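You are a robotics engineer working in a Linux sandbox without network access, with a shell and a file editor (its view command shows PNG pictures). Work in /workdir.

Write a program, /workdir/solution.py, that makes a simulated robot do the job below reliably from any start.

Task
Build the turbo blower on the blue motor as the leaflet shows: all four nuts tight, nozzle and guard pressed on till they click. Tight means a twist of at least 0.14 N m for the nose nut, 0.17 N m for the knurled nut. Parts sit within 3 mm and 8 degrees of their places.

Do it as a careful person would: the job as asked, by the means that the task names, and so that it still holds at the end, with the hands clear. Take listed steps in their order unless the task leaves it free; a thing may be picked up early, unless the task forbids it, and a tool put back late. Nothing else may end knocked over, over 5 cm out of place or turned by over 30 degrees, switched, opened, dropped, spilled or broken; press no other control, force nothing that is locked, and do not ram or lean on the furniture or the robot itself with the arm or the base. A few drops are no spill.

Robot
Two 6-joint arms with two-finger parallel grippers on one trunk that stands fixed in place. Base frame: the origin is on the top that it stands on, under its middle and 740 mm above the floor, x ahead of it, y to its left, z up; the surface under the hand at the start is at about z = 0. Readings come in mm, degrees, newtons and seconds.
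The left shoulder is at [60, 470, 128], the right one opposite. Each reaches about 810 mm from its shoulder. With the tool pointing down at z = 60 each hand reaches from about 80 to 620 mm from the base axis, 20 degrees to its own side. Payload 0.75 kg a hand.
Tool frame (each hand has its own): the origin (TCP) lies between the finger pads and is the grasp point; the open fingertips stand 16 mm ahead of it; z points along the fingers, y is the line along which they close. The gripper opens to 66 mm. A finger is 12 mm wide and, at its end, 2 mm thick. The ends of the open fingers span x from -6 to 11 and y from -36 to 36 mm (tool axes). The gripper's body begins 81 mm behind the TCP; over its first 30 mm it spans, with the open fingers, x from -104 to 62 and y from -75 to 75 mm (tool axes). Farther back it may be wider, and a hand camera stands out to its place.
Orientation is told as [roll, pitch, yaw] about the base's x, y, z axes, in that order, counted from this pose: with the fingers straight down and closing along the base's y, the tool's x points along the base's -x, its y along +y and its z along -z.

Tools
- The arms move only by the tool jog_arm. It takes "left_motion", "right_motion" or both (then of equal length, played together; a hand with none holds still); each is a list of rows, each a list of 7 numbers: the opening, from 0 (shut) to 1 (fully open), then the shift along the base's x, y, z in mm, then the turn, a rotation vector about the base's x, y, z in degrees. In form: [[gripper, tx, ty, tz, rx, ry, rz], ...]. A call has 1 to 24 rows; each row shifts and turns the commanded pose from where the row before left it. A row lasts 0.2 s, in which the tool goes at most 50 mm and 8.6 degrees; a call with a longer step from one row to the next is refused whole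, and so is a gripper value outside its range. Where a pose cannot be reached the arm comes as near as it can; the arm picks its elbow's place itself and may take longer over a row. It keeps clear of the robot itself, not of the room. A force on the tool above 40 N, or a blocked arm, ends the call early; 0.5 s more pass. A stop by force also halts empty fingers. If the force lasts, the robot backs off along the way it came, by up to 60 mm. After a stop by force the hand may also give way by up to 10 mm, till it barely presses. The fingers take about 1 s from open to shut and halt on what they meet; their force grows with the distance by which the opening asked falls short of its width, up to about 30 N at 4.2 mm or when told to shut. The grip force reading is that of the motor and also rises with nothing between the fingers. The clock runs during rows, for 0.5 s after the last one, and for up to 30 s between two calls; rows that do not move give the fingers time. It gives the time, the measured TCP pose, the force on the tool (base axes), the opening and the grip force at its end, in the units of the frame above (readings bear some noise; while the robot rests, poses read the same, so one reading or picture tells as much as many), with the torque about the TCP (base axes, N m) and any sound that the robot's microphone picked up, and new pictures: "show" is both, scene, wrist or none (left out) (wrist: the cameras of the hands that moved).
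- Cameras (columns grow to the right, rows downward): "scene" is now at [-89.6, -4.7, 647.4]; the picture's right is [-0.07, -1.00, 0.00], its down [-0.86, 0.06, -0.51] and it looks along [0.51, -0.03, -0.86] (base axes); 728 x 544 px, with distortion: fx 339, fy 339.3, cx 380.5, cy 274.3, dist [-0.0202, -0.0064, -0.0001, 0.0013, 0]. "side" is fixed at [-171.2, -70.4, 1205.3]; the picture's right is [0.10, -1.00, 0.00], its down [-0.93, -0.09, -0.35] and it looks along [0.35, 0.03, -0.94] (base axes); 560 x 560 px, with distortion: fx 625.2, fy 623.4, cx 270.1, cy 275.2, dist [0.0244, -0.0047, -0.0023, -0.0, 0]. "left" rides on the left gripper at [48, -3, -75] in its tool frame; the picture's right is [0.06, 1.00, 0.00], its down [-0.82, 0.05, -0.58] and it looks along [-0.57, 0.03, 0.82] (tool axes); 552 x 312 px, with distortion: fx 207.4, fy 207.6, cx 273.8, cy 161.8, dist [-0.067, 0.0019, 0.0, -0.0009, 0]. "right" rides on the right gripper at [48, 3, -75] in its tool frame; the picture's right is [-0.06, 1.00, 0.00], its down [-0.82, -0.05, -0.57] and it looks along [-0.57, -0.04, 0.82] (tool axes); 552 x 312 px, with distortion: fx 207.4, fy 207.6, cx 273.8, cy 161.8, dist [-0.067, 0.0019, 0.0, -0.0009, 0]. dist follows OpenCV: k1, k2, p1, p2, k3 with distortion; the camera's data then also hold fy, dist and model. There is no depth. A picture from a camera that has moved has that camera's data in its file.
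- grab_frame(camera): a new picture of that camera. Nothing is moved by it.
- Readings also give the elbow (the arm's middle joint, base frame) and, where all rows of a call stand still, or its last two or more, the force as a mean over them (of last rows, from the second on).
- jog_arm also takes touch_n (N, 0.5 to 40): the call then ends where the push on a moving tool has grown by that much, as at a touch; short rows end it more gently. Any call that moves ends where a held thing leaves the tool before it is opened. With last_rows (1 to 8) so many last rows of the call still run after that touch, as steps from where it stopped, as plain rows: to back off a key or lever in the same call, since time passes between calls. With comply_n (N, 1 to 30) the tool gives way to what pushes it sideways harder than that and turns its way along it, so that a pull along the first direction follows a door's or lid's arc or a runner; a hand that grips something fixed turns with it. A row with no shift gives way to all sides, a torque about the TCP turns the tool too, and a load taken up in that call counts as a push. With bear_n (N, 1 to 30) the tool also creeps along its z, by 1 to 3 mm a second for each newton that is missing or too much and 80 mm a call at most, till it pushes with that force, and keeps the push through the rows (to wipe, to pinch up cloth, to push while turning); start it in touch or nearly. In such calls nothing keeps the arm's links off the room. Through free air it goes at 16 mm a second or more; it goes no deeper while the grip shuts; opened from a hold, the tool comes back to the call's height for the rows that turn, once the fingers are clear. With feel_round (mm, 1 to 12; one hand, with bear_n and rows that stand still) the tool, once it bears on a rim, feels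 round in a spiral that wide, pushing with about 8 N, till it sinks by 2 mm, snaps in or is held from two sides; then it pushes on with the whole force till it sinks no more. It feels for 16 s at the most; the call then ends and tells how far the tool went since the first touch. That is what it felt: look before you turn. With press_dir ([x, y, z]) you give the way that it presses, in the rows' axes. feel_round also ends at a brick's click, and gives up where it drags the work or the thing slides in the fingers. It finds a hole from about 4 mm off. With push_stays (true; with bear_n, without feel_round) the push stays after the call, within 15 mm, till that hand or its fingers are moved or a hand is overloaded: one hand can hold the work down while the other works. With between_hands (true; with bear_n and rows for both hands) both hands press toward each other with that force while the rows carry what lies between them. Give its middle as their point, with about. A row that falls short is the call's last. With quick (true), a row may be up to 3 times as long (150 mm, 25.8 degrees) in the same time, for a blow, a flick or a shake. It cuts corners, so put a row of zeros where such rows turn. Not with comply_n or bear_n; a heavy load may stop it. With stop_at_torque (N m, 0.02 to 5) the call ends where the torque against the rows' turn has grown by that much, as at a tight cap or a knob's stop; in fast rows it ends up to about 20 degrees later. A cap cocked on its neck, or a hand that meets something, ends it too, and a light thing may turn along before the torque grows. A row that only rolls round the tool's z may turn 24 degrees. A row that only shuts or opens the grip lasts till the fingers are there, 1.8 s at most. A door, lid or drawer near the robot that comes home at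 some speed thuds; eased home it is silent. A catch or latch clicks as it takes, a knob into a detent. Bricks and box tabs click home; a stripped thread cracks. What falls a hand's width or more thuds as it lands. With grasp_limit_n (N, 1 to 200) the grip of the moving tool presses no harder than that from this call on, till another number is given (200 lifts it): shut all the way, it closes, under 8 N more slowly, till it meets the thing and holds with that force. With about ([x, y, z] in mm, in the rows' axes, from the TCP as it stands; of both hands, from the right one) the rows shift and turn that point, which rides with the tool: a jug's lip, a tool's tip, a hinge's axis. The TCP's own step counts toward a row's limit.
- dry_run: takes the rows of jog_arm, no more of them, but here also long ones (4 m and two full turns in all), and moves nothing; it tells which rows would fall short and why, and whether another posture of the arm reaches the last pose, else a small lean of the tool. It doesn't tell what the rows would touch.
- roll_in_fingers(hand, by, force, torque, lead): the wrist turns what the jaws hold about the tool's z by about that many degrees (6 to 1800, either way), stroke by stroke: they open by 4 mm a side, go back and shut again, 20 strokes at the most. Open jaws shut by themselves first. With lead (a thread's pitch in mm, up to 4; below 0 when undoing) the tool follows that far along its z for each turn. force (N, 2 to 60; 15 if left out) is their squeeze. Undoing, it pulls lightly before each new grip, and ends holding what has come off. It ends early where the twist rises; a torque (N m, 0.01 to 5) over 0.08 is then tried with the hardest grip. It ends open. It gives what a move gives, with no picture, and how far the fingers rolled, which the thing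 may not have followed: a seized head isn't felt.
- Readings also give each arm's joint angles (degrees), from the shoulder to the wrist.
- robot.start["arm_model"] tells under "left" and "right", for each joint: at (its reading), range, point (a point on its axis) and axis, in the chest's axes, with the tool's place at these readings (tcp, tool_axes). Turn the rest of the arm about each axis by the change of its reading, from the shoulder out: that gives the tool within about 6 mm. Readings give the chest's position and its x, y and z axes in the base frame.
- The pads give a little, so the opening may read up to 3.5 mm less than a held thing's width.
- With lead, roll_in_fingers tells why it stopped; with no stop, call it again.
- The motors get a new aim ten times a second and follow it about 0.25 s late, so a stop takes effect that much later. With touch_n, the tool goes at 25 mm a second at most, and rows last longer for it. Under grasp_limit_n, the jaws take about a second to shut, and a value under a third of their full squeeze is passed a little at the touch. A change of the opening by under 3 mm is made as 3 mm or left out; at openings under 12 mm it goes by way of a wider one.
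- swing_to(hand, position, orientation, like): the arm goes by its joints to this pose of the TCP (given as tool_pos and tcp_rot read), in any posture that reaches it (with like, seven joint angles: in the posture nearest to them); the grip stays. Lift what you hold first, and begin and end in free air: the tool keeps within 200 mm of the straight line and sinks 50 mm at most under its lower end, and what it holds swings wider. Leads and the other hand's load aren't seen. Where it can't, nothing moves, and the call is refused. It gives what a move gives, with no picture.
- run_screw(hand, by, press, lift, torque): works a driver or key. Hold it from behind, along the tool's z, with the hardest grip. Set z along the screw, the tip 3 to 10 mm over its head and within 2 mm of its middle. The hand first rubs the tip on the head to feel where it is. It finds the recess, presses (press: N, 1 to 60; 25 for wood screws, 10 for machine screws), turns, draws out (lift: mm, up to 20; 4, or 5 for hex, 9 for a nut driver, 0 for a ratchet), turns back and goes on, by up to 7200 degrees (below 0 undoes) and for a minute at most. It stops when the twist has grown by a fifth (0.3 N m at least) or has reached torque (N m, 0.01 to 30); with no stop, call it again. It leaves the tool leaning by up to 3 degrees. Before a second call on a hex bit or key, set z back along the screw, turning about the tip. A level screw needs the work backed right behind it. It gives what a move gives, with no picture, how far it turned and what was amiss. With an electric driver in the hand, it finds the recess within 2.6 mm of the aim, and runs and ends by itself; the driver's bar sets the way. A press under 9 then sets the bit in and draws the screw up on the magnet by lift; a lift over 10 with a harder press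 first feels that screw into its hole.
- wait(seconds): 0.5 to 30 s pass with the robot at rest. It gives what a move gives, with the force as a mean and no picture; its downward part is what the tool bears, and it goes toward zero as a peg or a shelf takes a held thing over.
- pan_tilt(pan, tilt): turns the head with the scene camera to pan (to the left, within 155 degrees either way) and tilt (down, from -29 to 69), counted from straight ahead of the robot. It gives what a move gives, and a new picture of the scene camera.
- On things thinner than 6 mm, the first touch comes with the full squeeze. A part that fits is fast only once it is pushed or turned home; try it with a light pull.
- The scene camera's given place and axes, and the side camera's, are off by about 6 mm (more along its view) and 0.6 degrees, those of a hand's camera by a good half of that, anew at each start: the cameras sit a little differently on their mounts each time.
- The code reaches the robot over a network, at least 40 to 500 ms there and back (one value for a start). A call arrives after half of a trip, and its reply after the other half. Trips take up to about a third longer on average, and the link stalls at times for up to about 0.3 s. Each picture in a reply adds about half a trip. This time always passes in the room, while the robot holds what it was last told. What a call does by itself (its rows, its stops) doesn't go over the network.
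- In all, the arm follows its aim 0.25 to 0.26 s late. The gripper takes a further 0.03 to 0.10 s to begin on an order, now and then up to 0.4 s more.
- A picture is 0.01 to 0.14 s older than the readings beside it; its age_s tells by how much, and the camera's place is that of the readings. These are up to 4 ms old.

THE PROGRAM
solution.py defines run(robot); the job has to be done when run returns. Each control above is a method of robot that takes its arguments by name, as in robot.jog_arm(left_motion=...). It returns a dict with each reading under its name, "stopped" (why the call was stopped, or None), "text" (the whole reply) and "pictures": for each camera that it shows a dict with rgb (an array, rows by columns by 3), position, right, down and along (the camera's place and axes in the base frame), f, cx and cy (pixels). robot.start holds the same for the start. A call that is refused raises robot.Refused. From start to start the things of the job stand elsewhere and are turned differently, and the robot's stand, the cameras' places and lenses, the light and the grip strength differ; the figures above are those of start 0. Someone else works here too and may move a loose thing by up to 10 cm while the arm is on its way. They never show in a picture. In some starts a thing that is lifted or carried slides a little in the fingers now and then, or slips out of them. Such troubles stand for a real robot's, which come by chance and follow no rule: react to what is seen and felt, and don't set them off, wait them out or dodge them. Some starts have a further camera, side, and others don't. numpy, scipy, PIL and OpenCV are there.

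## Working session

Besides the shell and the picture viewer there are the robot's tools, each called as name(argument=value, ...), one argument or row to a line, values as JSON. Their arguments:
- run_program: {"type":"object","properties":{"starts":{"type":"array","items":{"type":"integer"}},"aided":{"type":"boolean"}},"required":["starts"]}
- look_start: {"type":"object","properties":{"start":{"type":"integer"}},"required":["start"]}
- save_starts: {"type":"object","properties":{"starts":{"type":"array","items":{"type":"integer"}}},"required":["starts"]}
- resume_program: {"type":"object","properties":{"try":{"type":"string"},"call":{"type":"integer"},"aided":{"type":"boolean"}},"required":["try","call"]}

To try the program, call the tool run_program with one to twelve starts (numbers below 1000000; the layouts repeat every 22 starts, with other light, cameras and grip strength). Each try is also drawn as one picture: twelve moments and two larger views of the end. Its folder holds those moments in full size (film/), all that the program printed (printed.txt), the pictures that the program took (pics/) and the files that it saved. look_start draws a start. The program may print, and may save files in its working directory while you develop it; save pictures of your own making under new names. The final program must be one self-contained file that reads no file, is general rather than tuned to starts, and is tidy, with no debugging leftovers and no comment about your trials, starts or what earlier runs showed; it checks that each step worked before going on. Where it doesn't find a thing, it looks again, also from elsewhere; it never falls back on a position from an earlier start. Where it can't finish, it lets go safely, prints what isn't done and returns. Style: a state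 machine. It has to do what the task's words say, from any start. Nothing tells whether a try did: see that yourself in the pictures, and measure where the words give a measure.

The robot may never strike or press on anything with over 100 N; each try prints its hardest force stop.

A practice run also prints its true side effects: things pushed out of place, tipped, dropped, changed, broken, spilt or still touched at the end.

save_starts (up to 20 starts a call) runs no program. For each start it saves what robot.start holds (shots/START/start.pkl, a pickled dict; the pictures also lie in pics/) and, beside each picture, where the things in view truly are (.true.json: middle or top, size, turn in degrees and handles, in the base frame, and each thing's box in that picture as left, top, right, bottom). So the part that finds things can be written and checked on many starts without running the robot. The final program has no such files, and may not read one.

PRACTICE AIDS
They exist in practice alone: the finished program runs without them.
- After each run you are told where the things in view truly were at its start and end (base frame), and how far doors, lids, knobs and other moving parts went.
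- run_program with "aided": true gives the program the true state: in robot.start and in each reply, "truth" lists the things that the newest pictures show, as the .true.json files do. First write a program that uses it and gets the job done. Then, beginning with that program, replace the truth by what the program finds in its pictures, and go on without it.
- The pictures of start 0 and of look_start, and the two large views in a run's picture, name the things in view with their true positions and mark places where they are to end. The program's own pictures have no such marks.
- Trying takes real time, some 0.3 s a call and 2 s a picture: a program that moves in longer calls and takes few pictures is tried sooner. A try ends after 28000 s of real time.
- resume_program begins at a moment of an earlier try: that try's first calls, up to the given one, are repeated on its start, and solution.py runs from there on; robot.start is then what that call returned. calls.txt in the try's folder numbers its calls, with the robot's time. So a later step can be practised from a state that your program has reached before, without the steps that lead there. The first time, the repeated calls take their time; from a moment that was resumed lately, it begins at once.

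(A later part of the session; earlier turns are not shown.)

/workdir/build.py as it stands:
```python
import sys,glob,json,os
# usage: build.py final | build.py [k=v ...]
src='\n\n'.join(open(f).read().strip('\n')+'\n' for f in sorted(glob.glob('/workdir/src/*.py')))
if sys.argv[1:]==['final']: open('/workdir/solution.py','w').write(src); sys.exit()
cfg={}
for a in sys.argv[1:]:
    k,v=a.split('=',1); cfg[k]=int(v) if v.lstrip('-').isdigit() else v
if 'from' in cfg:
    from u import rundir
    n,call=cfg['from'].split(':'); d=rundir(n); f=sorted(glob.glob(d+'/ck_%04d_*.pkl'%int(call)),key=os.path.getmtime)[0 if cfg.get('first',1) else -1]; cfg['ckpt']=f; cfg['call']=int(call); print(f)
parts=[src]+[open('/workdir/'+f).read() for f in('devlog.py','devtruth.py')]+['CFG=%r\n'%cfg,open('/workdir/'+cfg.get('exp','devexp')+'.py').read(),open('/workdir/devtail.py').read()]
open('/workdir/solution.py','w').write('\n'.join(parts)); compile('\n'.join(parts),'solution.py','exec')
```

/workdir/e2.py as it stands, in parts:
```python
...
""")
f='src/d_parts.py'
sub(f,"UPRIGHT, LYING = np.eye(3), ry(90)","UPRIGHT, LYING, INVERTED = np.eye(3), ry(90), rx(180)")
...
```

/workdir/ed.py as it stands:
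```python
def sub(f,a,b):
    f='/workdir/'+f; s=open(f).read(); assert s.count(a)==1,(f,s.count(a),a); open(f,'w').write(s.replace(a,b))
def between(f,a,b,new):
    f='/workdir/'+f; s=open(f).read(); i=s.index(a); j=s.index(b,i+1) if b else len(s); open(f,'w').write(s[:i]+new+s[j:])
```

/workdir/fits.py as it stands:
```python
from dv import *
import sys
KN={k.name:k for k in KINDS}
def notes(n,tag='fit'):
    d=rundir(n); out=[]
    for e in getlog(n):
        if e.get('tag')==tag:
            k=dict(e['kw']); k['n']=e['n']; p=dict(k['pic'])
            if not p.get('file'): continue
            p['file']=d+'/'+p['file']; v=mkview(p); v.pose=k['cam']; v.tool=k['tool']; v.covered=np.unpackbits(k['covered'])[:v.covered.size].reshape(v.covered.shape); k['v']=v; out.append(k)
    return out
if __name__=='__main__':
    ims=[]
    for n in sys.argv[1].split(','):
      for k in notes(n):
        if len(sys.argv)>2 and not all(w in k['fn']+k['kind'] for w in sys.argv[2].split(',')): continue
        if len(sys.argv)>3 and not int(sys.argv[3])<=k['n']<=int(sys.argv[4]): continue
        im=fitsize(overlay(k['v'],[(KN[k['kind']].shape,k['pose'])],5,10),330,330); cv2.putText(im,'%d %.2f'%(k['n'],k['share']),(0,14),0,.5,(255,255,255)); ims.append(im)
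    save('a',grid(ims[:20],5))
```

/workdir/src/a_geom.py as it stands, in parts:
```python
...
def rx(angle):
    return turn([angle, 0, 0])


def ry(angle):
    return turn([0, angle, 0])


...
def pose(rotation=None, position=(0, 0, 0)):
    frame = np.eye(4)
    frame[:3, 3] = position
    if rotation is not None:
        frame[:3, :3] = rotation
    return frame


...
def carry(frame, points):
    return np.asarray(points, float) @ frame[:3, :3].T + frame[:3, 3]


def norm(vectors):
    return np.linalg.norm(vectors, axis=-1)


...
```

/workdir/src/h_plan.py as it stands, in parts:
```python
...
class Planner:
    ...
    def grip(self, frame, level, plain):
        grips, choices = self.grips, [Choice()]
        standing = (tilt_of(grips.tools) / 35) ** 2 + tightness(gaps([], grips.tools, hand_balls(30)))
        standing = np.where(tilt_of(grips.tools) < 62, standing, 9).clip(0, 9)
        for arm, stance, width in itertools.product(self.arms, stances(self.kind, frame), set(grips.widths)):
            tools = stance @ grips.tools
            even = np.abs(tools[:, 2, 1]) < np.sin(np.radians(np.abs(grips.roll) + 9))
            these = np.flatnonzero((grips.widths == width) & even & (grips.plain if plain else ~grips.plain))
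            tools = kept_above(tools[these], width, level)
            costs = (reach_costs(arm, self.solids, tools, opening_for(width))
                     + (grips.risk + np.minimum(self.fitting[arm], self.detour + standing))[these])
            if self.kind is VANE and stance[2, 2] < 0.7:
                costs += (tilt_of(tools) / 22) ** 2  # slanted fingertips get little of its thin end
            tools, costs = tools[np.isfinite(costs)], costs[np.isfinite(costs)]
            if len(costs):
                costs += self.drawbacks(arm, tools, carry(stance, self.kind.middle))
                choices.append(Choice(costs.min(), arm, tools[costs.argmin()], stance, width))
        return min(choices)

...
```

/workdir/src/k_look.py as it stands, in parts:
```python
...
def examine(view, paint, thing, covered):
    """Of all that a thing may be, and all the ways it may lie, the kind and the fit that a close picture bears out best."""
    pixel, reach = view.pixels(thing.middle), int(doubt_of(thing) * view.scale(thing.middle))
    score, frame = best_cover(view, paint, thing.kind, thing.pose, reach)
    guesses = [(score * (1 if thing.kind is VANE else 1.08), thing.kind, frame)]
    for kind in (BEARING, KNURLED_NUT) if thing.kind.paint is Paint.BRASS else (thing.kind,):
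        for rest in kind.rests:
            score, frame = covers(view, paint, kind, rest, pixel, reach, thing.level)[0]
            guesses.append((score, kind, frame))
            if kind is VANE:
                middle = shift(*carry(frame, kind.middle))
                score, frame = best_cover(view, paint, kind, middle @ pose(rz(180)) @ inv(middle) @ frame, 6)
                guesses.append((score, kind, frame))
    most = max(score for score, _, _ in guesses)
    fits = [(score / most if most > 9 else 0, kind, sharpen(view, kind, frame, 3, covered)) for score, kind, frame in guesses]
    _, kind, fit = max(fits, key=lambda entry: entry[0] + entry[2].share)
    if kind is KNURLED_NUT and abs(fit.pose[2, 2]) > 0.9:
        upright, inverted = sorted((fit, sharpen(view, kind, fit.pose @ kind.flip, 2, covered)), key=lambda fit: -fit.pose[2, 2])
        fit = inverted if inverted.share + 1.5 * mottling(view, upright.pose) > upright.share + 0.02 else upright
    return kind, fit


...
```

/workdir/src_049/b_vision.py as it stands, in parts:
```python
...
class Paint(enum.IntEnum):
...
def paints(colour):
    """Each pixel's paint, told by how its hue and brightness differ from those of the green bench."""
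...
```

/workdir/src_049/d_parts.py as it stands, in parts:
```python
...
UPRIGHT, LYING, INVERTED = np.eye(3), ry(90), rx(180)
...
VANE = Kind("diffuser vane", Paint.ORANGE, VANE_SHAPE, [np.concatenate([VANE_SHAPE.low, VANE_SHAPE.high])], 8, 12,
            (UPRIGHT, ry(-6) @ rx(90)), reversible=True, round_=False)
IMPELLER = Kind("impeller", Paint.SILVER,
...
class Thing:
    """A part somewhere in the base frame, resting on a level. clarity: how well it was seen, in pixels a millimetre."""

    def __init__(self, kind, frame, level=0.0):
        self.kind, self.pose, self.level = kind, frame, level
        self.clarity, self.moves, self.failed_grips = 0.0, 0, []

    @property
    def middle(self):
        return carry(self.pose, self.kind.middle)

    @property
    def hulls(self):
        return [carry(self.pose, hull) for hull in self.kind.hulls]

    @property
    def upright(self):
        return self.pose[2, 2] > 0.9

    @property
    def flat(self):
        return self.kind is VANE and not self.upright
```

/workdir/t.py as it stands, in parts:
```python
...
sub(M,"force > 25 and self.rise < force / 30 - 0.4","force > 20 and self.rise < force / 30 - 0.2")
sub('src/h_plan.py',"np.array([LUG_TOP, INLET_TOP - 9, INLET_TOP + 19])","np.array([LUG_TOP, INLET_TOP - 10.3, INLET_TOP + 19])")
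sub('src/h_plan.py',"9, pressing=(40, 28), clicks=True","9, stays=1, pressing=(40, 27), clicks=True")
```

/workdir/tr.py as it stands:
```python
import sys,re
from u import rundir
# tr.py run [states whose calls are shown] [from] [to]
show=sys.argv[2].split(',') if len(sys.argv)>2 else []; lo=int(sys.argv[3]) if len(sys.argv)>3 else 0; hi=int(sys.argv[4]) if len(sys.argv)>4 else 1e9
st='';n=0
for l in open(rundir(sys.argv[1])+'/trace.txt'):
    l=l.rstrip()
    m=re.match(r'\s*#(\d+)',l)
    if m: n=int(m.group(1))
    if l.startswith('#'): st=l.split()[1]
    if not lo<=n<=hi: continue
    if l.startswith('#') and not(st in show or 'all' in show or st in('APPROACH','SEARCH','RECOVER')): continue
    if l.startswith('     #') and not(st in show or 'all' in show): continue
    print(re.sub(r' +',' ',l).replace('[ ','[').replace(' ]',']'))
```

```bash
cd /workdir && python - <<'E'
from ed import *
sub('src/d_parts.py','''(UPRIGHT, ry(-6) @ rx(90)), reversible''','''(UPRIGHT, ry(-6) @ rx(90), LYING), reversible''')
sub('src/d_parts.py','''        return self.kind is VANE and not self.upright''','''        return self.kind is VANE and abs(self.pose[2, 1]) > 0.7''')
sub('src/h_plan.py','''if self.kind is VANE and stance[2, 2] < 0.7:''','''if self.kind is VANE and abs(stance[2, 1]) > 0.7:''')
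E
grep -n "upright\b" src/*.py | cut -c1-170
cat > vex.py <<'E'
from fits import *
import glob,time
runs=sys.argv[1].split(',')
cnt=0;t0=time.time()
for n in runs:
    for k in notes(n):
        if k['fn']!='examine' or 'vane' not in k['kind']: continue
        v=k['v']; th=Thing(VANE,k['pose'],82.5*(k['pose'][2,3]>50)); th.clarity=1.2
        P=paints(v.colour)
        if th.level: P[P<Paint.RED]=Paint.BENCH
        P[v.covered>0]=Paint.HIDDEN
        kind,fit=examine(v,P,th,v.covered)
        T=[x for x in k['truth'] if 'vane' in x['name']]
        x=min(T,key=lambda x:norm(np.array(x['centre'])-th.middle)) if T else None
        cnt+=1
        end=abs(fit.pose[2,0])>0.7
        tend=x and x['tilt']>60 and 0
        if end or k['share']<0.6: print(n,k['n'],'old %.2f new %.2f'%(k['share'],fit.share),'END' if end else '', carry(fit.pose,VANE.middle).round(), x and (np.round(x['centre']),round(x['tilt'])))
print(cnt,time.time()-t0)
E
python vex.py 51_66
```

```text
src/d_parts.py:114:    def upright(self):
src/f_room.py:4:    """The upright cylinder or box round these points: x, y, the way of a side, half sides, radius, bottom, top."""
src/k_look.py:59:        upright, inverted = sorted((fit, sharpen(view, kind, fit.pose @ kind.flip, 2, covered)), key=lambda fit: -fit.pose[2, 2])
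src/k_look.py:60:        fit = inverted if inverted.share + 1.5 * mottling(view, upright.pose) > upright.share + 0.02 else upright
51_66 309 old 0.38 new 0.78 END [ 144. -151.   15.] (array([ 144., -151.,   15.]), 90)
51_66 310 old 0.42 new 0.90 END [ 144. -151.   15.] (array([ 144., -151.,   15.]), 90)
51_66 364 old 0.56 new 0.82 END [ 144. -151.   15.] (array([ 144., -151.,   15.]), 90)
51_66 365 old 0.48 new 0.89 END [ 144. -151.   15.] (array([ 144., -151.,   15.]), 90)
51_66 366 old 0.46 new 0.74 END [ 144. -150.   15.] (array([ 144., -151.,   15.]), 90)
51_66 367 old 0.53 new 0.84 END [ 145. -151.   15.] (array([ 144., -151.,   15.]), 90)
51_66 395 old 0.52 new 0.80 END [ 325. -102.   98.] (array([ 326., -104.,   99.]), 90)
51_66 398 old 0.42 new 0.43  [321. -99.  94.] (array([ 326., -104.,   99.]), 90)
51_66 399 old 0.54 new 0.54  [ 322. -102.   94.] (array([ 326., -104.,   99.]), 90)
51_66 401 old 0.57 new 0.81 END [ 325. -102.   97.] (array([ 326., -104.,   99.]), 90)
51_66 402 old 0.46 new 0.43  [ 325. -100.   94.] (array([ 326., -104.,   99.]), 90)
51_66 404 old 0.39 new 0.43  [ 325. -102.   94.] (array([ 326., -104.,   99.]), 90)
51_66 405 old 0.31 new 0.85 END [ 325. -102.   98.] (array([ 326., -104.,   99.]), 90)
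51_66 434 old 0.43 new 0.60 END [ 325. -102.   98.] (array([ 326., -104.,   99.]), 90)
51_66 435 old 0.43 new 0.59 END [ 325. -101.   98.] (array([ 326., -104.,   99.]), 90)
51_66 436 old 0.51 new 0.78 END [ 325. -102.   97.] (array([ 326., -104.,   99.]), 90)
51_66 437 old 0.46 new 0.83 END [ 325. -102.   97.] (array([ 326., -104.,   99.]), 90)
51_66 439 old 0.42 new 0.41  [ 322. -100.   94.] (array([ 326., -104.,   99.]), 90)
51_66 440 old 0.36 new 0.39 END [ 321. -100.   98.] (array([ 326., -104.,   99.]), 90)
51_66 449 old 0.13 new 0.14  [-131. -302.   12.] (array([279., -83.,  88.]), 0)
51_66 450 old 0.14 new 0.10 END [ -97. -290.   15.] (array([279., -83.,  88.]), 0)
51_66 452 old 0.14 new 0.13  [-130. -344.    3.] (array([279., -83.,  88.]), 0)
51_66 482 old 0.31 new 0.85 END [ 325. -102.   98.] (array([ 326., -104.,   99.]), 90)
51_66 483 old 0.42 new 0.74  [356. -82.  94.] (array([ 326., -104.,   99.]), 90)
51_66 484 old 0.45 new 0.96 END [ 325. -102.   98.] (array([ 326., -104.,   99.]), 90)
51_66 485 old 0.37 new 0.79 END [ 325. -102.   97.] (array([ 326., -104.,   99.]), 90)
51_66 494 old 0.11 new 0.12  [ -97. -316.   12.] (array([279., -83.,  88.]), 0)
51_66 495 old 0.16 new 0.14  [-129. -310.    3.] (array([279., -83.,  88.]), 0)
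51_66 497 old 0.13 new 0.04 END [-115. -254.   15.] (array([279., -83.,  88.]), 0)
39 8.791205644607544
```

```bash
cd /workdir && python - <<'E'
from ed import *
sub('src/d_parts.py','''    @property
    def upright(self):
        return self.pose[2, 2] > 0.9

''','')
E
grep -n "\.upright" *.py src/*.py | head -5
(python vex.py 49_53,49_54,49_55,49_56,49_57,49_58,49_59,49_60,49_61,49_62,49_63,49_64 > /tmp/a.txt &  python vex.py 51_65,51_67,51_68,51_69,51_70,51_71,51_72,51_73,51_74,51_75,51_76,47_45,47_49,47_52 > /tmp/b.txt; wait); cat /tmp/a.txt /tmp/b.txt; python build.py from=51_66:308 until=9
```

```text
det2.py:19:                if T[j].kind is not d.kind or T[j].upright!=d.upright: wrong.append((*sh(d),d.upright,round(c,1)))
det6.py:16:        out.append((s,i,k.name,dict(kind=kind is k,up=d.upright==t.upright,e=(d.middle-t.middle),yaw=wrap(bearing_of(ax(d))-bearing_of(ax(t))) if k in(VANE,CASING,NOSE_NUT) else 0,share=fit.share,count=fit.count,seen=fit.seen,margin=sc[0]-sc[1] if len(sc)>1 else 1,im=fitsize(overlay(v,[(kind.shape,fit.pose)]),150,150))))
devtail.py:53:    before=list(room.loose); r=_stock(room,view,level); sh=lambda t:'%s%s%s'%(t.kind.name.split()[-1],'' if t.upright else '~',t.middle[:2].round().astype(int))
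solution.py:566:        return self.kind is VANE and not self.upright
solution.py:2489:    before=list(room.loose); r=_stock(room,view,level); sh=lambda t:'%s%s%s'%(t.kind.name.split()[-1],'' if t.upright else '~',t.middle[:2].round().astype(int))
49_54 180 old 0.57 new 0.72  [461. 142.  12.] (array([464., 145.,  12.]), 0)
49_54 255 old 0.59 new 0.59  [306.  -5.  12.] (array([311.,  -3.,  12.]), 0)
49_57 185 old 0.60 new 0.58  [180. 315.  11.] (array([187., 314.,  12.]), 0)
49_61 88 old 0.58 new 0.57  [125. 249.  11.] (array([129., 250.,  12.]), 0)
120 43.66235566139221
51_69 226 old 0.48 new 0.54 END [322. 164.  15.] (array([318., 160.,  12.]), 0)
51_69 227 old 0.53 new 0.51  [322. 161.  11.] (array([318., 160.,  12.]), 0)
51_71 261 old 0.59 new 0.56  [389. 428.   4.] (array([386., 430.,   3.]), 90)
51_71 303 old 0.53 new 0.56  [288. 320.   2.] (array([285., 321.,   3.]), 90)
51_72 152 old 0.57 new 0.57  [ 97. 138.  12.] (array([ 90., 136.,  12.]), 0)
51_72 272 old 0.58 new 0.66 END [134.  42.  15.] (array([132.,  44.,  12.]), 0)
51_72 297 old 0.46 new 0.49  [278.   6.  11.] (array([276.,   6.,  12.]), 0)
51_72 300 old 0.60 new 0.58  [278.   6.  11.] (array([276.,   6.,  12.]), 0)
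51_73 291 old 0.47 new 0.46  [376. 193.  11.] (array([372., 198.,  12.]), 0)
51_73 292 old 0.55 new 0.61  [376. 193.  11.] (array([372., 198.,  12.]), 0)
51_75 230 old 0.39 new 0.42  [-85. 316.  12.] (array([297.,  97.,  88.]), 0)
51_75 231 old 0.35 new 0.44  [-96. 345.   3.] (array([297.,  97.,  88.]), 0)
47_45 221 old 0.56 new 0.60  [430.   5.   2.] (array([428.,   5.,   3.]), 90)
47_45 270 old 0.57 new 0.75  [ 452. -435.   11.] (array([ 450., -436.,   12.]), 0)
47_45 294 old 0.55 new 0.68  [492.  47.   9.] (array([490.,  46.,  12.]), 0)
168 53.67967510223389
/workdir/runs/051_start66/ck_0308_APPROACH.pkl
```

```bash
cd /workdir && sed -i "s/'' if t.upright else '~'/'' if t.pose[2,2]>0.9 else '~'/" devtail.py && python - <<'E'
from ed import *
sub('src/k_look.py','''            guesses.append((score, kind, frame))
            if kind is VANE:
''','''            on_end = kind is VANE and rest is LYING
            guesses.append((score * (0.85 if on_end else 1), kind, frame))
            if kind is VANE and not on_end:
''')
E
python vex.py 51_66,51_69,51_72 | awk '{print $1,$2,$4,$6,$7}' | tr '\n' ';'; python build.py from=51_66:308 until=9
```

```text
51_66 309 0.38 0.75 END;51_66 310 0.42 0.90 END;51_66 364 0.56 0.82 END;51_66 365 0.48 0.89 END;51_66 366 0.46 0.74 END;51_66 367 0.53 0.84 END;51_66 395 0.52 0.51 [;51_66 398 0.42 0.43 [321.;51_66 399 0.54 0.54 [;51_66 401 0.57 0.81 END;51_66 402 0.46 0.43 [;51_66 404 0.39 0.43 [;51_66 405 0.31 0.85 END;51_66 434 0.43 0.60 END;51_66 435 0.43 0.42 [321.;51_66 436 0.51 0.76 END;51_66 437 0.46 0.83 END;51_66 439 0.42 0.41 [;51_66 440 0.36 0.39 END;51_66 449 0.13 0.14 [-131.;51_66 450 0.14 0.09 [-112.;51_66 452 0.14 0.13 [-130.;51_66 482 0.31 0.85 END;51_66 483 0.42 0.74 [356.;51_66 484 0.45 0.96 END;51_66 485 0.37 0.81 END;51_66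 494 0.11 0.12 [;51_66 495 0.16 0.14 [-129.;51_66 497 0.13 0.04 END;51_69 226 0.48 0.48 [322.;51_69 227 0.53 0.51 [322.;51_72 152 0.57 0.57 [;51_72 272 0.58 0.58 [135.;51_72 297 0.46 0.49 [278.;51_72 300 0.60 0.58 [278.;63 14.172201156616211   ;/workdir/runs/051_start66/ck_0308_APPROACH.pkl
```

resume_program(
  try="runs/051_start66",
  call=308,
  aided=true,
)

```text
start 66: the program ran to its end; ended at 1084 s after 126 calls; force stops 1, the hardest at 40 N; side effects: none; picture: runs/052_start66/film.png
truly, at the start (base frame, mm): foil bearing middle [425.0, 77.0, 11.0], turned -8.0 degrees; thrust collar middle [322.0, 387.0, 8.0], turned 58.0 degrees; small impeller middle [230.0, 233.0, 23.0], turned 158.0 degrees; spacer sleeve middle [196.0, -67.0, 8.0], turned -18.0 degrees; diffuser vane middle [303.0, 61.0, 12.0], turned 120.0 degrees; diffuser vane middle [298.0, 180.0, 12.0], turned 89.0 degrees; diffuser vane middle [221.0, 117.0, 12.0], turned 32.0 degrees; diffuser vane middle [358.0, 457.0, 12.0], turned 52.0 degrees; diffuser vane middle [317.0, 266.0, 12.0], turned 115.0 degrees; diffuser vane middle [288.0, 119.0, 12.0], turned 63.0 degrees; diffuser vane middle [429.0, 279.0, 12.0], turned -137.0 degrees; scroll casing middle [380.0, -275.0, 35.0], turned 177.0 degrees; nose nut middle [131.0, 196.0, 10.0], turned -84.0 degrees; knurled nut middle [223.0, -298.0, 9.0], turned -41.0 degrees; knurled nut middle [262.0, -202.0, 9.0], turned -178.0 degrees; knurled nut middle [108.0, -344.0, 9.0], turned 106.0 degrees
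truly, at the end (base frame, mm): foil bearing middle [320.0, -50.0, 59.0], turned 34.0 degrees; thrust collar middle [320.0, -50.0, 78.0], turned -61.0 degrees; small impeller middle [230.0, 233.0, 23.0], turned 158.0 degrees; spacer sleeve middle [196.0, -67.0, 8.0], turned -18.0 degrees; diffuser vane middle [371.0, -38.0, 88.0], turned 73.0 degrees; diffuser vane middle [269.0, -38.0, 88.0], turned -133.0 degrees; diffuser vane middle [280.0, -82.0, 88.0], turned -81.0 degrees; diffuser vane middle [361.0, -82.0, 88.0], turned 21.0 degrees; diffuser vane middle [297.0, -3.0, 88.0], turned 176.0 degrees; diffuser vane middle [343.0, -3.0, 88.0], turned 124.0 degrees; diffuser vane middle [320.0, -102.0, 88.0], turned -29.0 degrees; scroll casing middle [380.0, -275.0, 35.0], turned 177.0 degrees; nose nut middle [131.0, 196.0, 10.0], turned -84.0 degrees; knurled nut middle [223.0, -298.0, 9.0], turned -41.0 degrees; knurled nut middle [262.0, -202.0, 9.0], turned -178.0 degrees; knurled nut middle [108.0, -344.0, 9.0], turned 106.0 degrees
end NEXT left 9 built 9 calls 434 ['#357 the vane does not go into its slot'] 1
```

```bash
cd /workdir && python tr.py 52_66 APPROACH,GRASP,CARRY,SET_DOWN 308 400 | grep -v '^ #' | cut -c1-170; python tr.py 51_71 all 200 212 | cut -c1-200
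```

```text
#308 APPROACH diffuser vane left 11 cpu 1
 examine diffuser vane share 0.80 n 74 seen 1.00 [-2.6 -0. 14.7 1.4 90.1 -1.3] at [144.5 -150.8 14.7] TRUE c[144. -151. 15.] z[0. 30.] yaw -3 tilt 90
#309 APPROACH diffuser vane left 11 cpu 2
 stock pics/358_right.png +nut~[308 -662] +nut~[349 -678]
 examine diffuser vane share 0.93 n 62 seen 1.00 [-0.3 0.1 -0.9 0.6 0. 0.1] at [143.6 -150.9 14.9] TRUE c[144. -151. 15.] z[0. 30.] yaw -3 tilt 90
#310 GRASP diffuser vane left 11 cpu 2
 sharpen diffuser vane share 0.93 n 62 seen 1.00 [0.4 0.2 0.1 0.1 -0. 0.1] at [143.5 -151. 14.5] TRUE c[144. -151. 15.] z[0. 30.] yaw -3 tilt 90
 in_hand diffuser vane share 0.89 n 41 seen 1.00 [-0.4 0. -0.4 -0.2 0. 0.3] at [106.8 -150.8 51.9] TRUE c[108. -150. 52.] z[37. 67.] yaw -120 tilt 90
#315 CARRY diffuser vane left 11 cpu 3
 in_hand diffuser vane share 0.74 n 34 seen 1.00 [1.9 0.3 1.5 0.6 0.1 -0.9] at [328.5 -106.4 110.7] TRUE c[330. -109. 110.] z[96. 123.] yaw -31 tilt 175
 in_hand diffuser vane share 0.80 n 37 seen 1.00 [2.6 -0.3 2.6 -0.3 -0.2 0.7] at [324.9 -96.6 103.1] TRUE c[327. -99. 102.] z[90. 114.] yaw -29 tilt 179
 in_hand diffuser vane share 0.50 n 23 seen 1.00 [2.9 -0.2 2. -0.2 0.3 0.5] at [323.4 -95.7 102.5] TRUE c[327. -99. 102.] z[90. 114.] yaw -29 tilt 179
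 in_hand diffuser vane share 0.83 n 38 seen 1.00 [6.3 -0.2 3.9 -0.1 -0.3 0.7] at [324.6 -96.4 104.4] TRUE c[327. -99. 102.] z[90. 114.] yaw -29 tilt 179
 in_hand diffuser vane share 0.78 n 36 seen 1.00 [1.4 -0.2 1.3 -0.3 -0.1 0.6] at [325.6 -96.9 101.8] TRUE c[327. -99. 102.] z[90. 114.] yaw -29 tilt 179
 in_hand diffuser vane share 0.83 n 38 seen 1.00 [6.3 -0.2 3.9 -0.1 -0.3 0.7] at [324.6 -96.4 104.4] TRUE c[327. -99. 102.] z[90. 114.] yaw -29 tilt 179
 in_hand diffuser vane share 0.58 n 39 seen 1.00 [2.5 -0. 1.6 0.3 0.5 -0.4] at [326.5 -96.5 98.3] TRUE c[328. -99. 98.] z[86. 110.] yaw -30 tilt 179
 in_hand diffuser vane share 0.52 n 35 seen 1.00 [3.6 0. 3.3 0.5 -0. -0.5] at [325.6 -96. 100.1] TRUE c[328. -99. 98.] z[86. 110.] yaw -30 tilt 179
 in_hand diffuser vane share 0.57 n 38 seen 1.00 [2. 0. 5.1 0.6 12. -0.3] at [324.6 -95.4 101.6] TRUE c[328. -99. 98.] z[86. 110.] yaw -30 tilt 179
 in_hand diffuser vane share 0.79 n 53 seen 1.00 [1.3 0.1 0.4 0.4 -0.4 -0.6] at [327.1 -96.7 97.2] TRUE c[328. -99. 98.] z[86. 110.] yaw -30 tilt 179
 in_hand diffuser vane share 0.79 n 53 seen 1.00 [1.3 0.1 0.4 0.4 -0.4 -0.6] at [327.1 -96.7 97.2] TRUE c[328. -99. 98.] z[86. 110.] yaw -30 tilt 179
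 in_hand diffuser vane share 0.70 n 47 seen 1.00 [0.3 0.1 0. 0.3 -0.4 -0.1] at [325.2 -93.6 99.6] TRUE c[326. -96. 101.] z[89. 113.] yaw -30 tilt 180
 in_hand diffuser vane share 0.63 n 42 seen 1.00 [1.6 -0. 1.1 0. 0.2 -0.] at [324.6 -93.4 100.7] TRUE c[326. -96. 101.] z[89. 113.] yaw -30 tilt 180
 in_hand diffuser vane share 0.52 n 35 seen 1.00 [3. -0.1 2.1 -0. 0.5 0.1] at [324.2 -93.2 101.7] TRUE c[326. -96. 101.] z[89. 113.] yaw -30 tilt 180
 in_hand diffuser vane share 0.63 n 42 seen 1.00 [-1.5 0.1 -0.6 0.3 -0.2 -0.2] at [325.4 -93.7 99.1] TRUE c[326. -96. 101.] z[89. 113.] yaw -30 tilt 180
 in_hand diffuser vane share 0.70 n 47 seen 1.00 [0.3 0.1 0. 0.3 -0.4 -0.1] at [325.2 -93.6 99.6] TRUE c[326. -96. 101.] z[89. 113.] yaw -30 tilt 180
!! the vane does not go into its slot
#357 RECOVER diffuser vane left 11 cpu 4
#360 CARRY diffuser vane left 11 cpu 4
 in_hand diffuser vane share 0.51 n 34 seen 1.00 [0.1 -0.1 0.2 -0.2 -0.2 0.4] at [148.7 -181.9 36.4] TRUE c[148. -182. 38.] z[25. 50.] yaw -1 tilt 179
#361 SET_DOWN diffuser vane left 11 cpu 5
#369 APPROACH diffuser vane left 11 cpu 5
 examine diffuser vane share 0.81 n 54 seen 1.00 [-0. 0. -0.1 0.1 0. -0.5] at [151. -179.5 11.7] TRUE c[151. -180. 12.] z[0. 24.] yaw -1 tilt 180
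#371 GRASP diffuser vane left 11 cpu 6
 sharpen diffuser vane share 0.94 n 63 seen 1.00 [0.2 0.2 -0.2 0. -0.1 0.3] at [151.2 -179.3 11.5] TRUE c[151. -180. 12.] z[0. 24.] yaw -1 tilt 180
 in_hand diffuser vane share 0.75 n 50 seen 1.00 [-0.1 0.3 -0.5 0. -0.5 -2.] at [151.5 -178.6 64.6] TRUE c[151. -179. 66.] z[54. 78.] yaw -3 tilt 180
#376 CARRY diffuser vane left 11 cpu 7
 in_hand diffuser vane share 0.85 n 57 seen 1.00 [0.1 0.2 -0.3 0.3 -0.1 -0.5] at [373.1 -27.1 110.8] TRUE c[375. -30. 113.] z[99. 127.] yaw 73 tilt 173
 on_motor diffuser vane share 0.79 n 44 seen 1.00 [-0.1 -0.3 -0.8 -1.8 0.8 0.4] at [369.4 -35.7 87.] TRUE c[371. -38. 88.] z[76. 100.] yaw 73 tilt 180
#390 APPROACH diffuser vane left 10 cpu 8
 examine diffuser vane share 0.85 n 68 seen 1.00 [-1.2 0.8 -0.3 -0.2 -0. -1.] at [424.6 282.3 11.5] TRUE c[429. 279. 12.] z[0. 24.] yaw -137 tilt 0
#393 GRASP diffuser vane left 10 cpu 9
 sharpen diffuser vane share 0.84 n 67 seen 1.00 [0.3 -0. 0.3 -0.2 -0.1 0.2] at [424.5 282.1 11.8] TRUE c[429. 279. 12.] z[0. 24.] yaw -137 tilt 0
 in_hand diffuser vane share 0.40 n 32 seen 1.00 [0.1 -0.1 0.1 -0.1 0.8 0.9] at [431.2 275.1 64.7] TRUE c[437. 272. 65.] z[52. 78.] yaw -140 tilt 14
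 in_hand diffuser vane share 0.82 n 55 seen 1.00 [0. 1.4 0.3 -0.2 -0.6 -3.4] at [432.3 274.5 64.6] TRUE c[437. 272. 65.] z[52. 78.] yaw -140 tilt 14
 in_hand diffuser vane share 0.82 n 55 seen 1.00 [0. 1.4 0.3 -0.2 -0.6 -3.4] at [432.3 274.5 64.6] TRUE c[437. 272. 65.] z[52. 78.] yaw -140 tilt 14
#399 CARRY diffuser vane left 10 cpu 10
 #200 r rows 3 w 8.2 gf 6 F [5. 16. 7.] rel [-1.3 0.5 -1.7 0.2 -0. 0.3]
#200 RELEASE diffuser vane left 12 cpu 57
 #201 r rows 3 w 16.2 gf 0 F [2. 6. 3.] at [284. -32. 103.]
 #202 r rows 4 w 16.2 gf 0 F [-0. 1. -8.] at [284. -33. 126.]
#202 CHECK diffuser vane left 12 cpu 57
 #203 r rows 8 w 65.7 gf 0 F [2. 19. 2.] at [188. -32. 137.]
 on_motor diffuser vane share 0.88 n 49 seen 1.00 [0.4 0. -1.6 1.1 -0.1 -0.2] at [284. -33.3 86.2] TRUE c[279. -33. 88.] z[76. 100.] yaw -81 tilt 0
#203 NEXT diffuser vane left 11 cpu 57
#204 APPROACH diffuser vane left 11 cpu 58
 #205 r rows 20 w 65.7 gf 0 F [11. 1. 5.] at [289. -469. 290.]
 #206 l rows 11 w 65.9 gf 0 F [1. -0. 6.] at [366. 471. 76.]
 examine diffuser vane share 0.80 n 64 seen 1.00 [0.9 -0. 0.6 -0.2 -2. -0.] at [389.6 429.5 3.2] TRUE c[386. 430. 3.] z[-3. 10.] yaw -124 tilt 90
#206 APPROACH diffuser vane left 11 cpu 59
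 #207 l rows 19 w 42.0 gf 0 F [11. 5. -6.] at [346. 461. 54.]
 examine diffuser vane share 0.71 n 57 seen 1.00 [0.4 -0.8 -0.4 -0.5 -3.2 0.] at [391.7 428.6 2.4] TRUE c[386. 430. 3.] z[-3. 10.] yaw -124 tilt 90
#207 GRASP diffuser vane left 11 cpu 60
 #208 l rows 6 w 42.0 gf 0 F [-10. -1. 6.] rel [1.6 -0.9 -16.8 -0.2 -0. 0.]
 sharpen diffuser vane share 0.82 n 66 seen 1.00 [0.1 0.3 -0.1 0.1 0.6 -0.1] at [391.7 428.4 2.7] TRUE c[386. 430. 3.] z[-3. 10.] yaw -124 tilt 90
 #209 l rows 7 w 41.8 gf 0 F [-0. -0. -1.] rel [0.8 1.2 -2.7 -1. -0.6 0.3] stopped in row 7 (left hand): the force on the tool passed its limit at 40 N (the readings are from after the stop)
!! stopped in row 7 (left hand): the force on the tool passed its limit at 40 N (the readings are from after the stop); the commanded pose is now the measured one
#209 RECOVER diffuser vane left 11 cpu 60
 #211 l rows 8 w 42.0 gf 0 F [12. 3. -10.] at [359. 458. 45.]
#211 NEXT diffuser vane left 11 cpu 60
#212 APPROACH diffuser vane left 11 cpu 61
```

```bash
cd /workdir && python tr.py 51_71 all 266 273 | cut -c1-170;  python tr.py 51_71 all 290 296 | cut -c1-170; python tr.py 51_71 all 762 778 | cut -c1-170
```

```text
 #266 l rows 6 w 42.0 gf 0 F [3. -1. 6.] rel [-0.1 -0.9 -16.1 0.2 -0. 0.1]
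 sharpen diffuser vane share 0.96 n 50 seen 1.00 [-0.4 -0.3 0.8 -0.1 1.2 0.] at [347.6 460.3 2.9] TRUE c[344. 461. 3.] z[-3. 10.] yaw -131 tilt 90
 #267 l rows 2 w 42.0 gf 0 F [-9. 1. 3.] rel [0.1 0.3 -14.5 0. 0. 0.1]
 #268 l rows 7 w 41.2 gf 0 F [12. -6. 24.] rel [-2.7 2.3 -2.9 -0.6 -0.7 -0.4]
 #269 l rows 3 w 28.8 gf 33 F [13. -1. 20.] rel [-2.2 7.9 -2.5 -1.7 -1. -0.5]
 #270 l rows 2 w 28.8 gf 33 F [-1. -0. -5.] rel [-0.9 3.1 -2.3 -0.4 -0.6 -0.2]
 #271 l rows 8 w 26.7 gf 0 F [-1. 1. -9.] rel [-0.9 1.2 -47.8 0.3 0.2 0.2]
 in_hand diffuser vane share 0.94 n 49 seen 1.00 [-0.4 -0.5 -2.9 0.2 0.2 -0.2] at [365.1 452.7 43.2] TRUE c[363. 447. 9.] z[-1. 20.] yaw -118 tilt 64
#271 CARRY diffuser vane left 10 cpu 77
 #272 l rows 23 w 0.0 gf 18 F [2. -0. 1.] rel [52.2 -174.7 44. -61.5 -76.5 65.8] stopped in row 1 (left hand): the held thing left the tool
!! stopped in row 1 (left hand): the held thing left the tool; the commanded pose is now the measured one
#272 RECOVER diffuser vane left 10 cpu 77
 #290 l rows 3 w 41.2 gf 0 F [1. -0. 0.] rel [2.4 -0.4 0.4 -0.1 -0.6 -0.1]
 #291 l rows 8 w 41.8 gf 0 F [-0. -2. -10.] at [294. 337. 64.]
#291 APPROACH diffuser vane left 10 cpu 80
 #292 l rows 5 w 41.8 gf 0 F [-10. 0. 0.] at [297. 331. 63.]
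 examine diffuser vane share 0.66 n 53 seen 1.00 [0.7 0.7 0.1 0.3 -2.2 0.] at [271.2 299.5 2.4] TRUE c[267. 300. 3.] z[-3. 10.] yaw -44 tilt 90
#292 GRASP diffuser vane left 10 cpu 81
 #293 l rows 6 w 41.8 gf 0 F [3. 0. 6.] rel [-1.3 0.5 -17.8 -0.2 -0.1 0.3]
 sharpen diffuser vane share 0.60 n 31 seen 1.00 [-0.4 0.9 -0.1 -0. 0.7 0.] at [271. 299.5 1.6] TRUE c[267. 300. 3.] z[-3. 10.] yaw -44 tilt 90
 #294 l rows 7 w 42.6 gf 3 F [8. 12. 36.] rel [-2.2 0.2 -2.5 0.1 -0.2 -0.2]
 #295 l rows 3 w 40.1 gf 0 F [-2. 1. 1.] rel [-1.4 1.9 -2.6 0.1 0.1 -0.6] stopped in row 1 (left hand): the force on the tool passed its limit at 59 N (the readings are f
!! stopped in row 1 (left hand): the force on the tool passed its limit at 59 N (the readings are from after the stop); the commanded pose is now the measured one
#295 RECOVER diffuser vane left 10 cpu 81
 #762 r rows 9 w 39.9 gf 0 F [-13. -24. -11.] tips [-1.6 3.4 45.9] tilt 6
 #763 r rows 3 w 39.9 gf 0 F [15. 29. 9.] tips [-1.6 3.8 35.6] tilt 6
 #764 r rows 6 w 39.9 gf 0 F [14. 25. 10.] tips [-1.8 3.6 29.7] tilt 6
 #765 r rows 6 w 39.5 gf 0 F [-12. -21. -4.] tips [-1.8 3.9 28.9] tilt 6
 #766 r rows 6 w 38.4 gf 0 F [-6. -10. 7.] tips [-1.2 3.3 26.5] tilt 5
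 #767 r rows 6 w 38.2 gf 0 F [-4. -7. 15.] tips [-2.3 2.7 24.9] tilt 6 snap
#767 RELEASE nozzle left 2 cpu 123
 #768 r rows 1 w 38.2 gf 0 F [14. 27. 12.] at [322. 0. 184.]
 #769 r rows 3 w 32.5 gf 1 F [10. 23. 8.] at [321. 2. 184.]
 #770 r rows 3 w 31.9 gf 0 F [7. 13. 8.] at [321. 3. 185.] stopped in row 3 (right hand): the force on the tool passed its limit at 40 N (the readings are from after the 
!! stopped in row 3 (right hand): the force on the tool passed its limit at 40 N (the readings are from after the stop); the commanded pose is now the measured one
#770 RECOVER nozzle left 2 cpu 123
#771 RELEASE nozzle left 2 cpu 123
 #772 r rows 3 w 31.9 gf 0 F [-6. -13. -8.] at [321. 3. 185.]
 #773 r rows 3 w 31.5 gf 0 F [11. 21. 14.] at [322. 3. 185.] stopped in row 3 (right hand): the force on the tool passed its limit at 40 N (the readings are from after th
!! stopped in row 3 (right hand): the force on the tool passed its limit at 40 N (the readings are from after the stop); the commanded pose is now the measured one
#773 RECOVER nozzle left 2 cpu 123
#774 RELEASE nozzle left 2 cpu 123
 #775 r rows 3 w 31.9 gf 0 F [0. 0. -4.] at [322. 3. 185.]
 #776 r rows 3 w 31.7 gf 0 F [12. 21. 14.] at [322. 4. 186.] stopped in row 3 (right hand): the force on the tool passed its limit at 40 N (the readings are from after th
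!! stopped in row 3 (right hand): the force on the tool passed its limit at 40 N (the readings are from after the stop); the commanded pose is now the measured one
#776 RECOVER nozzle left 2 cpu 123
#777 RELEASE nozzle left 2 cpu 123
 #778 r rows 3 w 31.9 gf 0 F [-7. -14. -9.] at [322. 4. 186.]
```

```bash
cd /workdir && cat src/e_arm.py
```

```text
# ---------------------------------------------------------------- an arm

SHOULDERS = {"left": np.array([60.0, 470.0, 128.0]), "right": np.array([60.0, -470.0, 128.0])}
MIRROR = {"left": np.array([-1, 1, 1, -1, 1, -1]), "right": np.ones(6)}
UPPER_ARM, FOREARM, HAND = np.array([60.0, 0.0, 300.0]), 300.0, 199.7
JOINT_LOW, JOINT_HIGH = np.array([-120, -85, 25, -120, 15, -166]), np.array([120, 66, 166, 120, 117, 166])
FRICTION = np.array([0.12, 0.5, 0.4, 0.1, 0.2, 0.16])  # degrees by which each joint trails its aim
TURNAROUND = np.array([0.05, 0.1, 0.15, 0.1, 0.1, 0.1])  # travel over which that allowance changes sides
LOAD_FRICTION, SAG = np.array([(0, 1.15, 0, 0, 0, 0), (0, 2.72, 1.2, 0, 0, 0)])  # degrees for each metre of lever
STIFFNESS = np.array([4.5, 4.5, 10, 1, 1, 1])  # N m for each degree off the aim
FULL_OPENING = 66.0
FINGERTIPS = np.array([3, 0, 14.0])  # in the tool's frame
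BASE_BALLS = np.array([(39, 25, -71, 65), (39, -25, -71, 65), (-16, 46, -65, 59), (-16, -46, -65, 59)])  # from the shoulder
TRUNK_BALLS = np.array([(4, 0, 37, 47), (-20, 0, 92, 46), (-30, 0, 135, 40), (-38, 0, 180, 34), (-48, 0, 235, 30)])
SHIELD_BALLS = np.array([(3, 0, 5.5, 17), (-2, 2, -35, 31), (-1, 2.5, -61, 41),  # of the hand; these part with the fingers
                        (-3.5, 67.5, -112, 30), (66, 0, -111, 11), (-108, 26, -116, 9)])
FINGER_LINES = np.array([(8.51, 0.11, 16), (-1.64, -0.08, 16), (-18.31, 4.56, -30), (13.21, 13.67, -10.32)])


def about(axis, angles):
    return Rotation.from_rotvec(np.multiply.outer(angles, np.eye(3)[axis]), degrees=True).as_matrix()


def chain(side, joints):
    """The elbow, the wrist and the tool's pose at these joint angles (one set or many)."""
    q = np.moveaxis(joints * MIRROR[side], -1, 0)
    upper = about(2, q[0]) @ about(1, q[1])
    fore = upper @ about(1, q[2])
    tool = np.zeros((*fore.shape[:-2], 4, 4))
    tool[..., :3, :3] = fore @ about(2, q[3]) @ about(1, q[4]) @ about(2, q[5])
    elbow = SHOULDERS[side] + upper @ UPPER_ARM
    wrist = elbow + FOREARM * fore[..., 2]
    tool[..., :3, 3], tool[..., 3, 3] = wrist + HAND * tool[..., :3, 2], 1
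    return elbow, wrist, tool


def forward(side, joints):
    return chain(side, joints)[2]


def inverse(side, tool):
    """Joint angles with the elbow up; for a pose that is too far, those of the stretched arm."""
    wrist = tool[..., :3, 3] - HAND * tool[..., :3, 2] - SHOULDERS[side]
    upper, crank = norm(UPPER_ARM), np.arctan2(UPPER_ARM[0], UPPER_ARM[2])
    bend = np.arccos(np.clip((norm(wrist) ** 2 - upper ** 2 - FOREARM ** 2) / (2 * upper * FOREARM), -1, 1))
    waist = np.degrees(np.arctan2(wrist[..., 1], wrist[..., 0]))
    shoulder = np.degrees(np.arctan2(norm(wrist[..., :2]), wrist[..., 2]) - crank
                          - np.arctan2(FOREARM * np.sin(bend), upper + FOREARM * np.cos(bend)))
    elbow = np.degrees(bend + crank)
    m = np.swapaxes(about(2, waist) @ about(1, shoulder + elbow), -1, -2) @ tool[..., :3, :3]
    hand = np.degrees([np.arctan2(m[..., 1, 2], m[..., 0, 2]), np.arccos(np.clip(m[..., 2, 2], -1, 1)),
                       np.arctan2(m[..., 2, 1], -m[..., 2, 0])])
    return np.stack([waist, shoulder, elbow, *hand], -1) * MIRROR[side]


def body_gap(side, joints, opening):
    """How much nearer to the arm's base or the trunk the robot would let hand and forearm come: it keeps such balls apart."""
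    elbow, wrist, tool = chain(side, joints)
    balls = np.concatenate([BASE_BALLS + (*SHOULDERS[side], 0), TRUNK_BALLS])
    body = (balls[:, :3] - tool[..., None, :3, 3]) @ tool[..., :3, :3]
    body[..., 1] = np.abs(body[..., 1])
    hand = SHIELD_BALLS[:, :3] + np.outer((1, 1, 1, 0, 0, 0), (0, opening / 2, 0))
    forearm = wrist[..., None, :] + (elbow - wrist)[..., None, :] * np.array([[0], [0.2], [0.4]])
    return np.minimum((norm(body[..., None, :] - hand) - SHIELD_BALLS[:, 3] - balls[:, 3:]).min((-1, -2)),
                      (norm(forearm[..., None, :] - TRUNK_BALLS[:, :3]) - TRUNK_BALLS[:, 3]).min((-1, -2)) - 36)


def finger_edges(width):
    """The outline of both fingers as the hand's camera sees it, in the tool's frame."""
    parts = []
    for flip in (np.array([1, 1, 1]), np.array([1, -1, 1])):
        near, far, far_root, near_root = (FINGER_LINES + (0, width / 2, 0)) * flip
        parts += [Edges.line(far, far + 0.75 * (far_root - far), (-1, -1, 0) * flip, DARK, 1.5),
                  Edges.line(near, near_root, flip, DARK, 1.8), Edges.line(near, far, (0, -1, 1) * flip, DARK, 2.0)]
    return Edges.join(parts)


def finger_hulls(width):
    near, far, far_root, near_root = FINGER_LINES + (0, width / 2, 0)
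    corners = np.array([near, far, far + 1.9 * (far_root - far), near + 2.4 * (near_root - near),
                        (30, width / 2 + 28, -50), (-30, width / 2 + 28, -70)])
    return [corners, corners * (1, -1, 1)]


class Halted(Exception):
    """A move ended early."""


class Arm:
    """One arm. Poses are true ones: the readings, corrected by the joints' zero errors once those are known."""

    def __init__(self, robot, side):
        self.robot, self.side = robot, side
        self.offsets = np.zeros(6)
        self.lean, self.trim = np.zeros(6), np.zeros(6)
        self.snapped = False
        self.read(robot.start)
        self.nominal_mount = inv(self.reading) @ View(robot.start["pictures"][side]).pose
        self.mount = self.nominal_mount
        self.opening = FULL_OPENING
        self.squeeze = None
        self.aim, self.goal, self.aim_known = self.reading, self.joints, False
        self.first_view = self.view(robot.start)

    def read(self, reply):
        roll, pitch, yaw = reply[self.side + "_tcp_rot"]
        self.reading = pose(rz(yaw) @ ry(pitch) @ rx(roll) @ DOWN, reply[self.side + "_tool_pos"])
        self.joints = inverse(self.side, self.reading)
        self.width = reply[self.side + "_gripper_width"]
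        self.reply = reply
        self.snapped |= "snap" in str(reply.get("heard")) or "click" in str(reply.get("heard"))

    @property
    def tool(self):
        return self.tool_at(self.joints)

    @property
    def aimed(self):
        """The pose that the arm was last sent to."""
        return self.tool_at(self.goal - self.trim)

    @property
    def hulls(self):
        elbow, wrist, tool = chain(self.side, self.joints + self.offsets)
        cube = block(*[(-42, 42)] * 3)
        hand = carry(tool, np.concatenate([block((-20, 20), (-50, 50), (20,)), block((-115, 65), (-82, 82), (-70, -135))]))
        return [np.concatenate(ends) for ends in ((cube + SHOULDERS[self.side], cube + elbow), (cube + elbow, cube + wrist),
                                                  (cube + wrist, hand))]

    def tool_at(self, joints):
        return forward(self.side, joints + self.offsets)

    def solve(self, tools):
        return inverse(self.side, tools) - self.offsets

    def strain(self, tools, opening=FULL_OPENING):
        """How awkward each pose is for the arm: 0 for an easy one, infinite for one that it cannot take."""
        joints = self.solve(tools)
        room = np.minimum(joints - JOINT_LOW, JOINT_HIGH - joints)
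        room[..., 2] = np.minimum(room[..., 2], joints[..., 2] + self.offsets[2] - JOINT_LOW[2])
        room = np.concatenate([room, body_gap(self.side, joints, opening)[..., None]], -1)
        near_limit = np.clip(1 - room / (10, 8, 22, 40, 12, 16, 20), 0, 1)
        return np.where((room > 0).all(-1), near_limit ** 2 @ (1, 1, 2, 1, 1, 1, 8), np.inf)

    def aim_for(self, joints):
        """The pose to command so that the soft joints come to rest at these angles, coming from the last goal."""
        self.lean = np.clip(self.lean + (joints - self.goal) / TURNAROUND, -1, 1)
        self.goal = joints
        elbow, _, tool = chain(self.side, joints)
        reach = [norm((point - SHOULDERS[self.side])[:2]) for point in (tool[:3, 3], elbow)]
        levers = np.array([0, reach[0], reach[0] - np.sign(joints[1] + 11.3) * reach[1], 0, 0, 0]) / 1000
        return forward(self.side, joints + (FRICTION + LOAD_FRICTION * levers) * self.lean - SAG * levers)

    def row(self, step=np.zeros(6)):
        return [float(np.clip((self.opening + 0.8) / 67.3, 0, 1)) if 0 < self.opening < 65 else float(self.opening > 0),
                *map(float, step)]

    def send(self, rows, look=False, **options):
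        """Play rows; if they end early or the robot moves the aim itself, start afresh from the measured pose."""
        if self.squeeze:
            options["grasp_limit_n"], self.squeeze = self.squeeze, None
        while rows:
            now, rows = rows[:24], rows[24:]
            self.read(self.robot.jog_arm(**{self.side + "_motion": now}, **options,
                                         show="wrist" if look and not rows else "none"))
            reason = self.reply["stopped"] or ("out of reach" if "out of reach" in self.reply["text"] else None)
            if reason or "bear_n" in options:
                self.forget_aim()
            if reason and "feel_round" not in options:
                raise Halted(reason)
        return self.view(self.reply) if look else None

    def forget_aim(self):
        self.aim, self.goal, self.aim_known = self.reading, self.joints, False
        self.lean, self.trim = np.zeros(6), np.zeros(6)

    def fix_aim(self):
        """In free air, give the arm an absolute aim, so that it is known again; close to its body the robot may refuse that."""
        self.aim = self.aim_for(self.joints)
        yaw, pitch, roll = Rotation.from_matrix(self.aim[:3, :3] @ DOWN).as_euler("ZYX", degrees=True)
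        try:
            self.read(self.robot.swing_to(hand=self.side, position=self.aim[:3, 3].tolist(),
                                          orientation=[float(roll), float(pitch), float(yaw)],
                                          like=list(self.reply[self.side + "_joint angles"])))
            self.aim_known = True
        except self.robot.Refused:
            self.forget_aim()

    def follow(self, path, rest=1, openings=None, **options):
        """Go through these joint angles, one to a row."""
        rows = []
        for joints, self.opening in zip(path, [self.opening] * len(path) if openings is None else openings):
            aim = self.aim_for(joints)
            step = np.r_[aim[:3, 3] - self.aim[:3, 3], turn_vector(aim[:3, :3] @ self.aim[:3, :3].T)]
            count = int(max(norm(step[:3]) / 49, norm(step[3:]) / 8.5)) + 1
            rows += [self.row(step / count)] * count
            self.aim = aim
        return self.send(rows + [self.row()] * rest, **options)

    def slide(self, stops, pace=12.0, **options):
        """Go straight to a pose nearby, or through several, by pace mm a row, keeping the trim that settle has found."""
        tools = [self.aimed]
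        for stop in np.reshape(stops, (-1, 4, 4)):
            start, step = tools[-1], untwist(inv(tools[-1]) @ stop)
            count = int(max(norm(step[:3]) / pace, norm(step[3:]) / 5)) + 1
            tools += [start @ twist(step * (i + 1) / count) for i in range(count)]
        return self.follow(self.solve(np.array(tools[1:])) + self.trim, **options)

    def settle(self, tool, point, across, along=1.0, tries=6):
        """Nudge the arm till a point of the tool's frame is where that pose puts it, across and along the vertical."""
        for attempt in range(tries + 1):
            miss = carry(tool, point) - carry(self.tool, point)
            askew = norm(turn_vector(inv(self.tool) @ tool)) > 1.4
            if (norm(miss[:2]) < across and abs(miss[2]) < along and not askew) or attempt == tries:
                return miss
            if attempt and norm(miss) > 12:
                raise Halted("the %s arm does not come to its aim" % self.side)
            miss[2] *= abs(miss[2]) > 0.7 * along
            change = self.sparing_the_shoulder(tool if askew else shift(*miss) @ self.tool, point)
            if norm(turn_vector(inv(self.tool_at(self.joints + change)) @ tool)) > 1.2:
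                change = self.solve(tool) - self.joints
            self.trim = self.trim + change
            self.follow([self.goal + change])

    def sparing_the_shoulder(self, tool, point):
        """How the other joints can bring a point of the tool to its place, at the price of a slight lean; the shoulder sticks."""
        def errors(change):
            reached = self.tool_at(self.joints + np.insert(change, 1, 0))
            return np.r_[5 * carry(reached - tool, point), turn_vector(inv(reached) @ tool)]
        return np.insert(least_squares(errors, np.zeros(5), 2), 1, 0)

    def push(self, tool, point, force):
        """Aim so far beyond a pose in touch that the soft joints keep to it while a point of the tool pushes down."""
        joints = self.solve(tool) + self.trim
        heights = placed(self.tool_at(joints + 0.01 * np.eye(7, 6)), point[None])[:, 0, 2] / 1000
        torques = -force * (heights[:6] - heights[6]) / np.radians(0.01)
        self.follow(np.linspace(self.goal, joints + torques / STIFFNESS, 3)[1:], rest=4)

    def relax(self):
        """Aim at the place where the arm is, so that it does not creep on."""
        if self.lean[:5].any() or self.trim.any():
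            self.goal, self.lean, self.trim = self.joints, np.zeros(6), np.zeros(6)
            self.follow([self.joints], rest=0)

    def roll(self, angle, pace=23.0, **options):
        """Turn the last joint alone, about the tool's z."""
        count = int(abs(angle) / pace) + 1
        rows = [self.row(np.r_[0, 0, 0, self.aim[:3, 2] * angle / count])] * count
        self.aim = self.aim @ pose(rz(angle))
        self.goal = self.goal + np.eye(6)[5] * angle * MIRROR[self.side]
        return self.send(rows + [self.row()], **options)

    @property
    def rolled(self):
        return self.goal[5] * MIRROR[self.side][5]

    @property
    def twist(self):
        """The torque that works against a roll about the tool's z."""
        return float(-self.reading[:3, 2] @ self.reply[self.side + "_torque"])

    def grip(self, opening, squeeze=None, **options):
        if not self.aim_known:
            self.fix_aim()
        self.opening, self.squeeze = opening, squeeze
        return self.send([self.row()] * 3, **options)

    def view(self, reply):
        view = View(reply["pictures"][self.side])
        view.joints = inverse(self.side, view.pose @ inv(self.nominal_mount))
        view.tool = self.tool_at(view.joints)
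        view.pose = view.tool @ self.mount
        view.covered = view.cover([carry(view.tool, hull) for hull in finger_hulls(self.width)], 3)
        return view

    def look(self):
        return self.send([self.row()], look=True)
```

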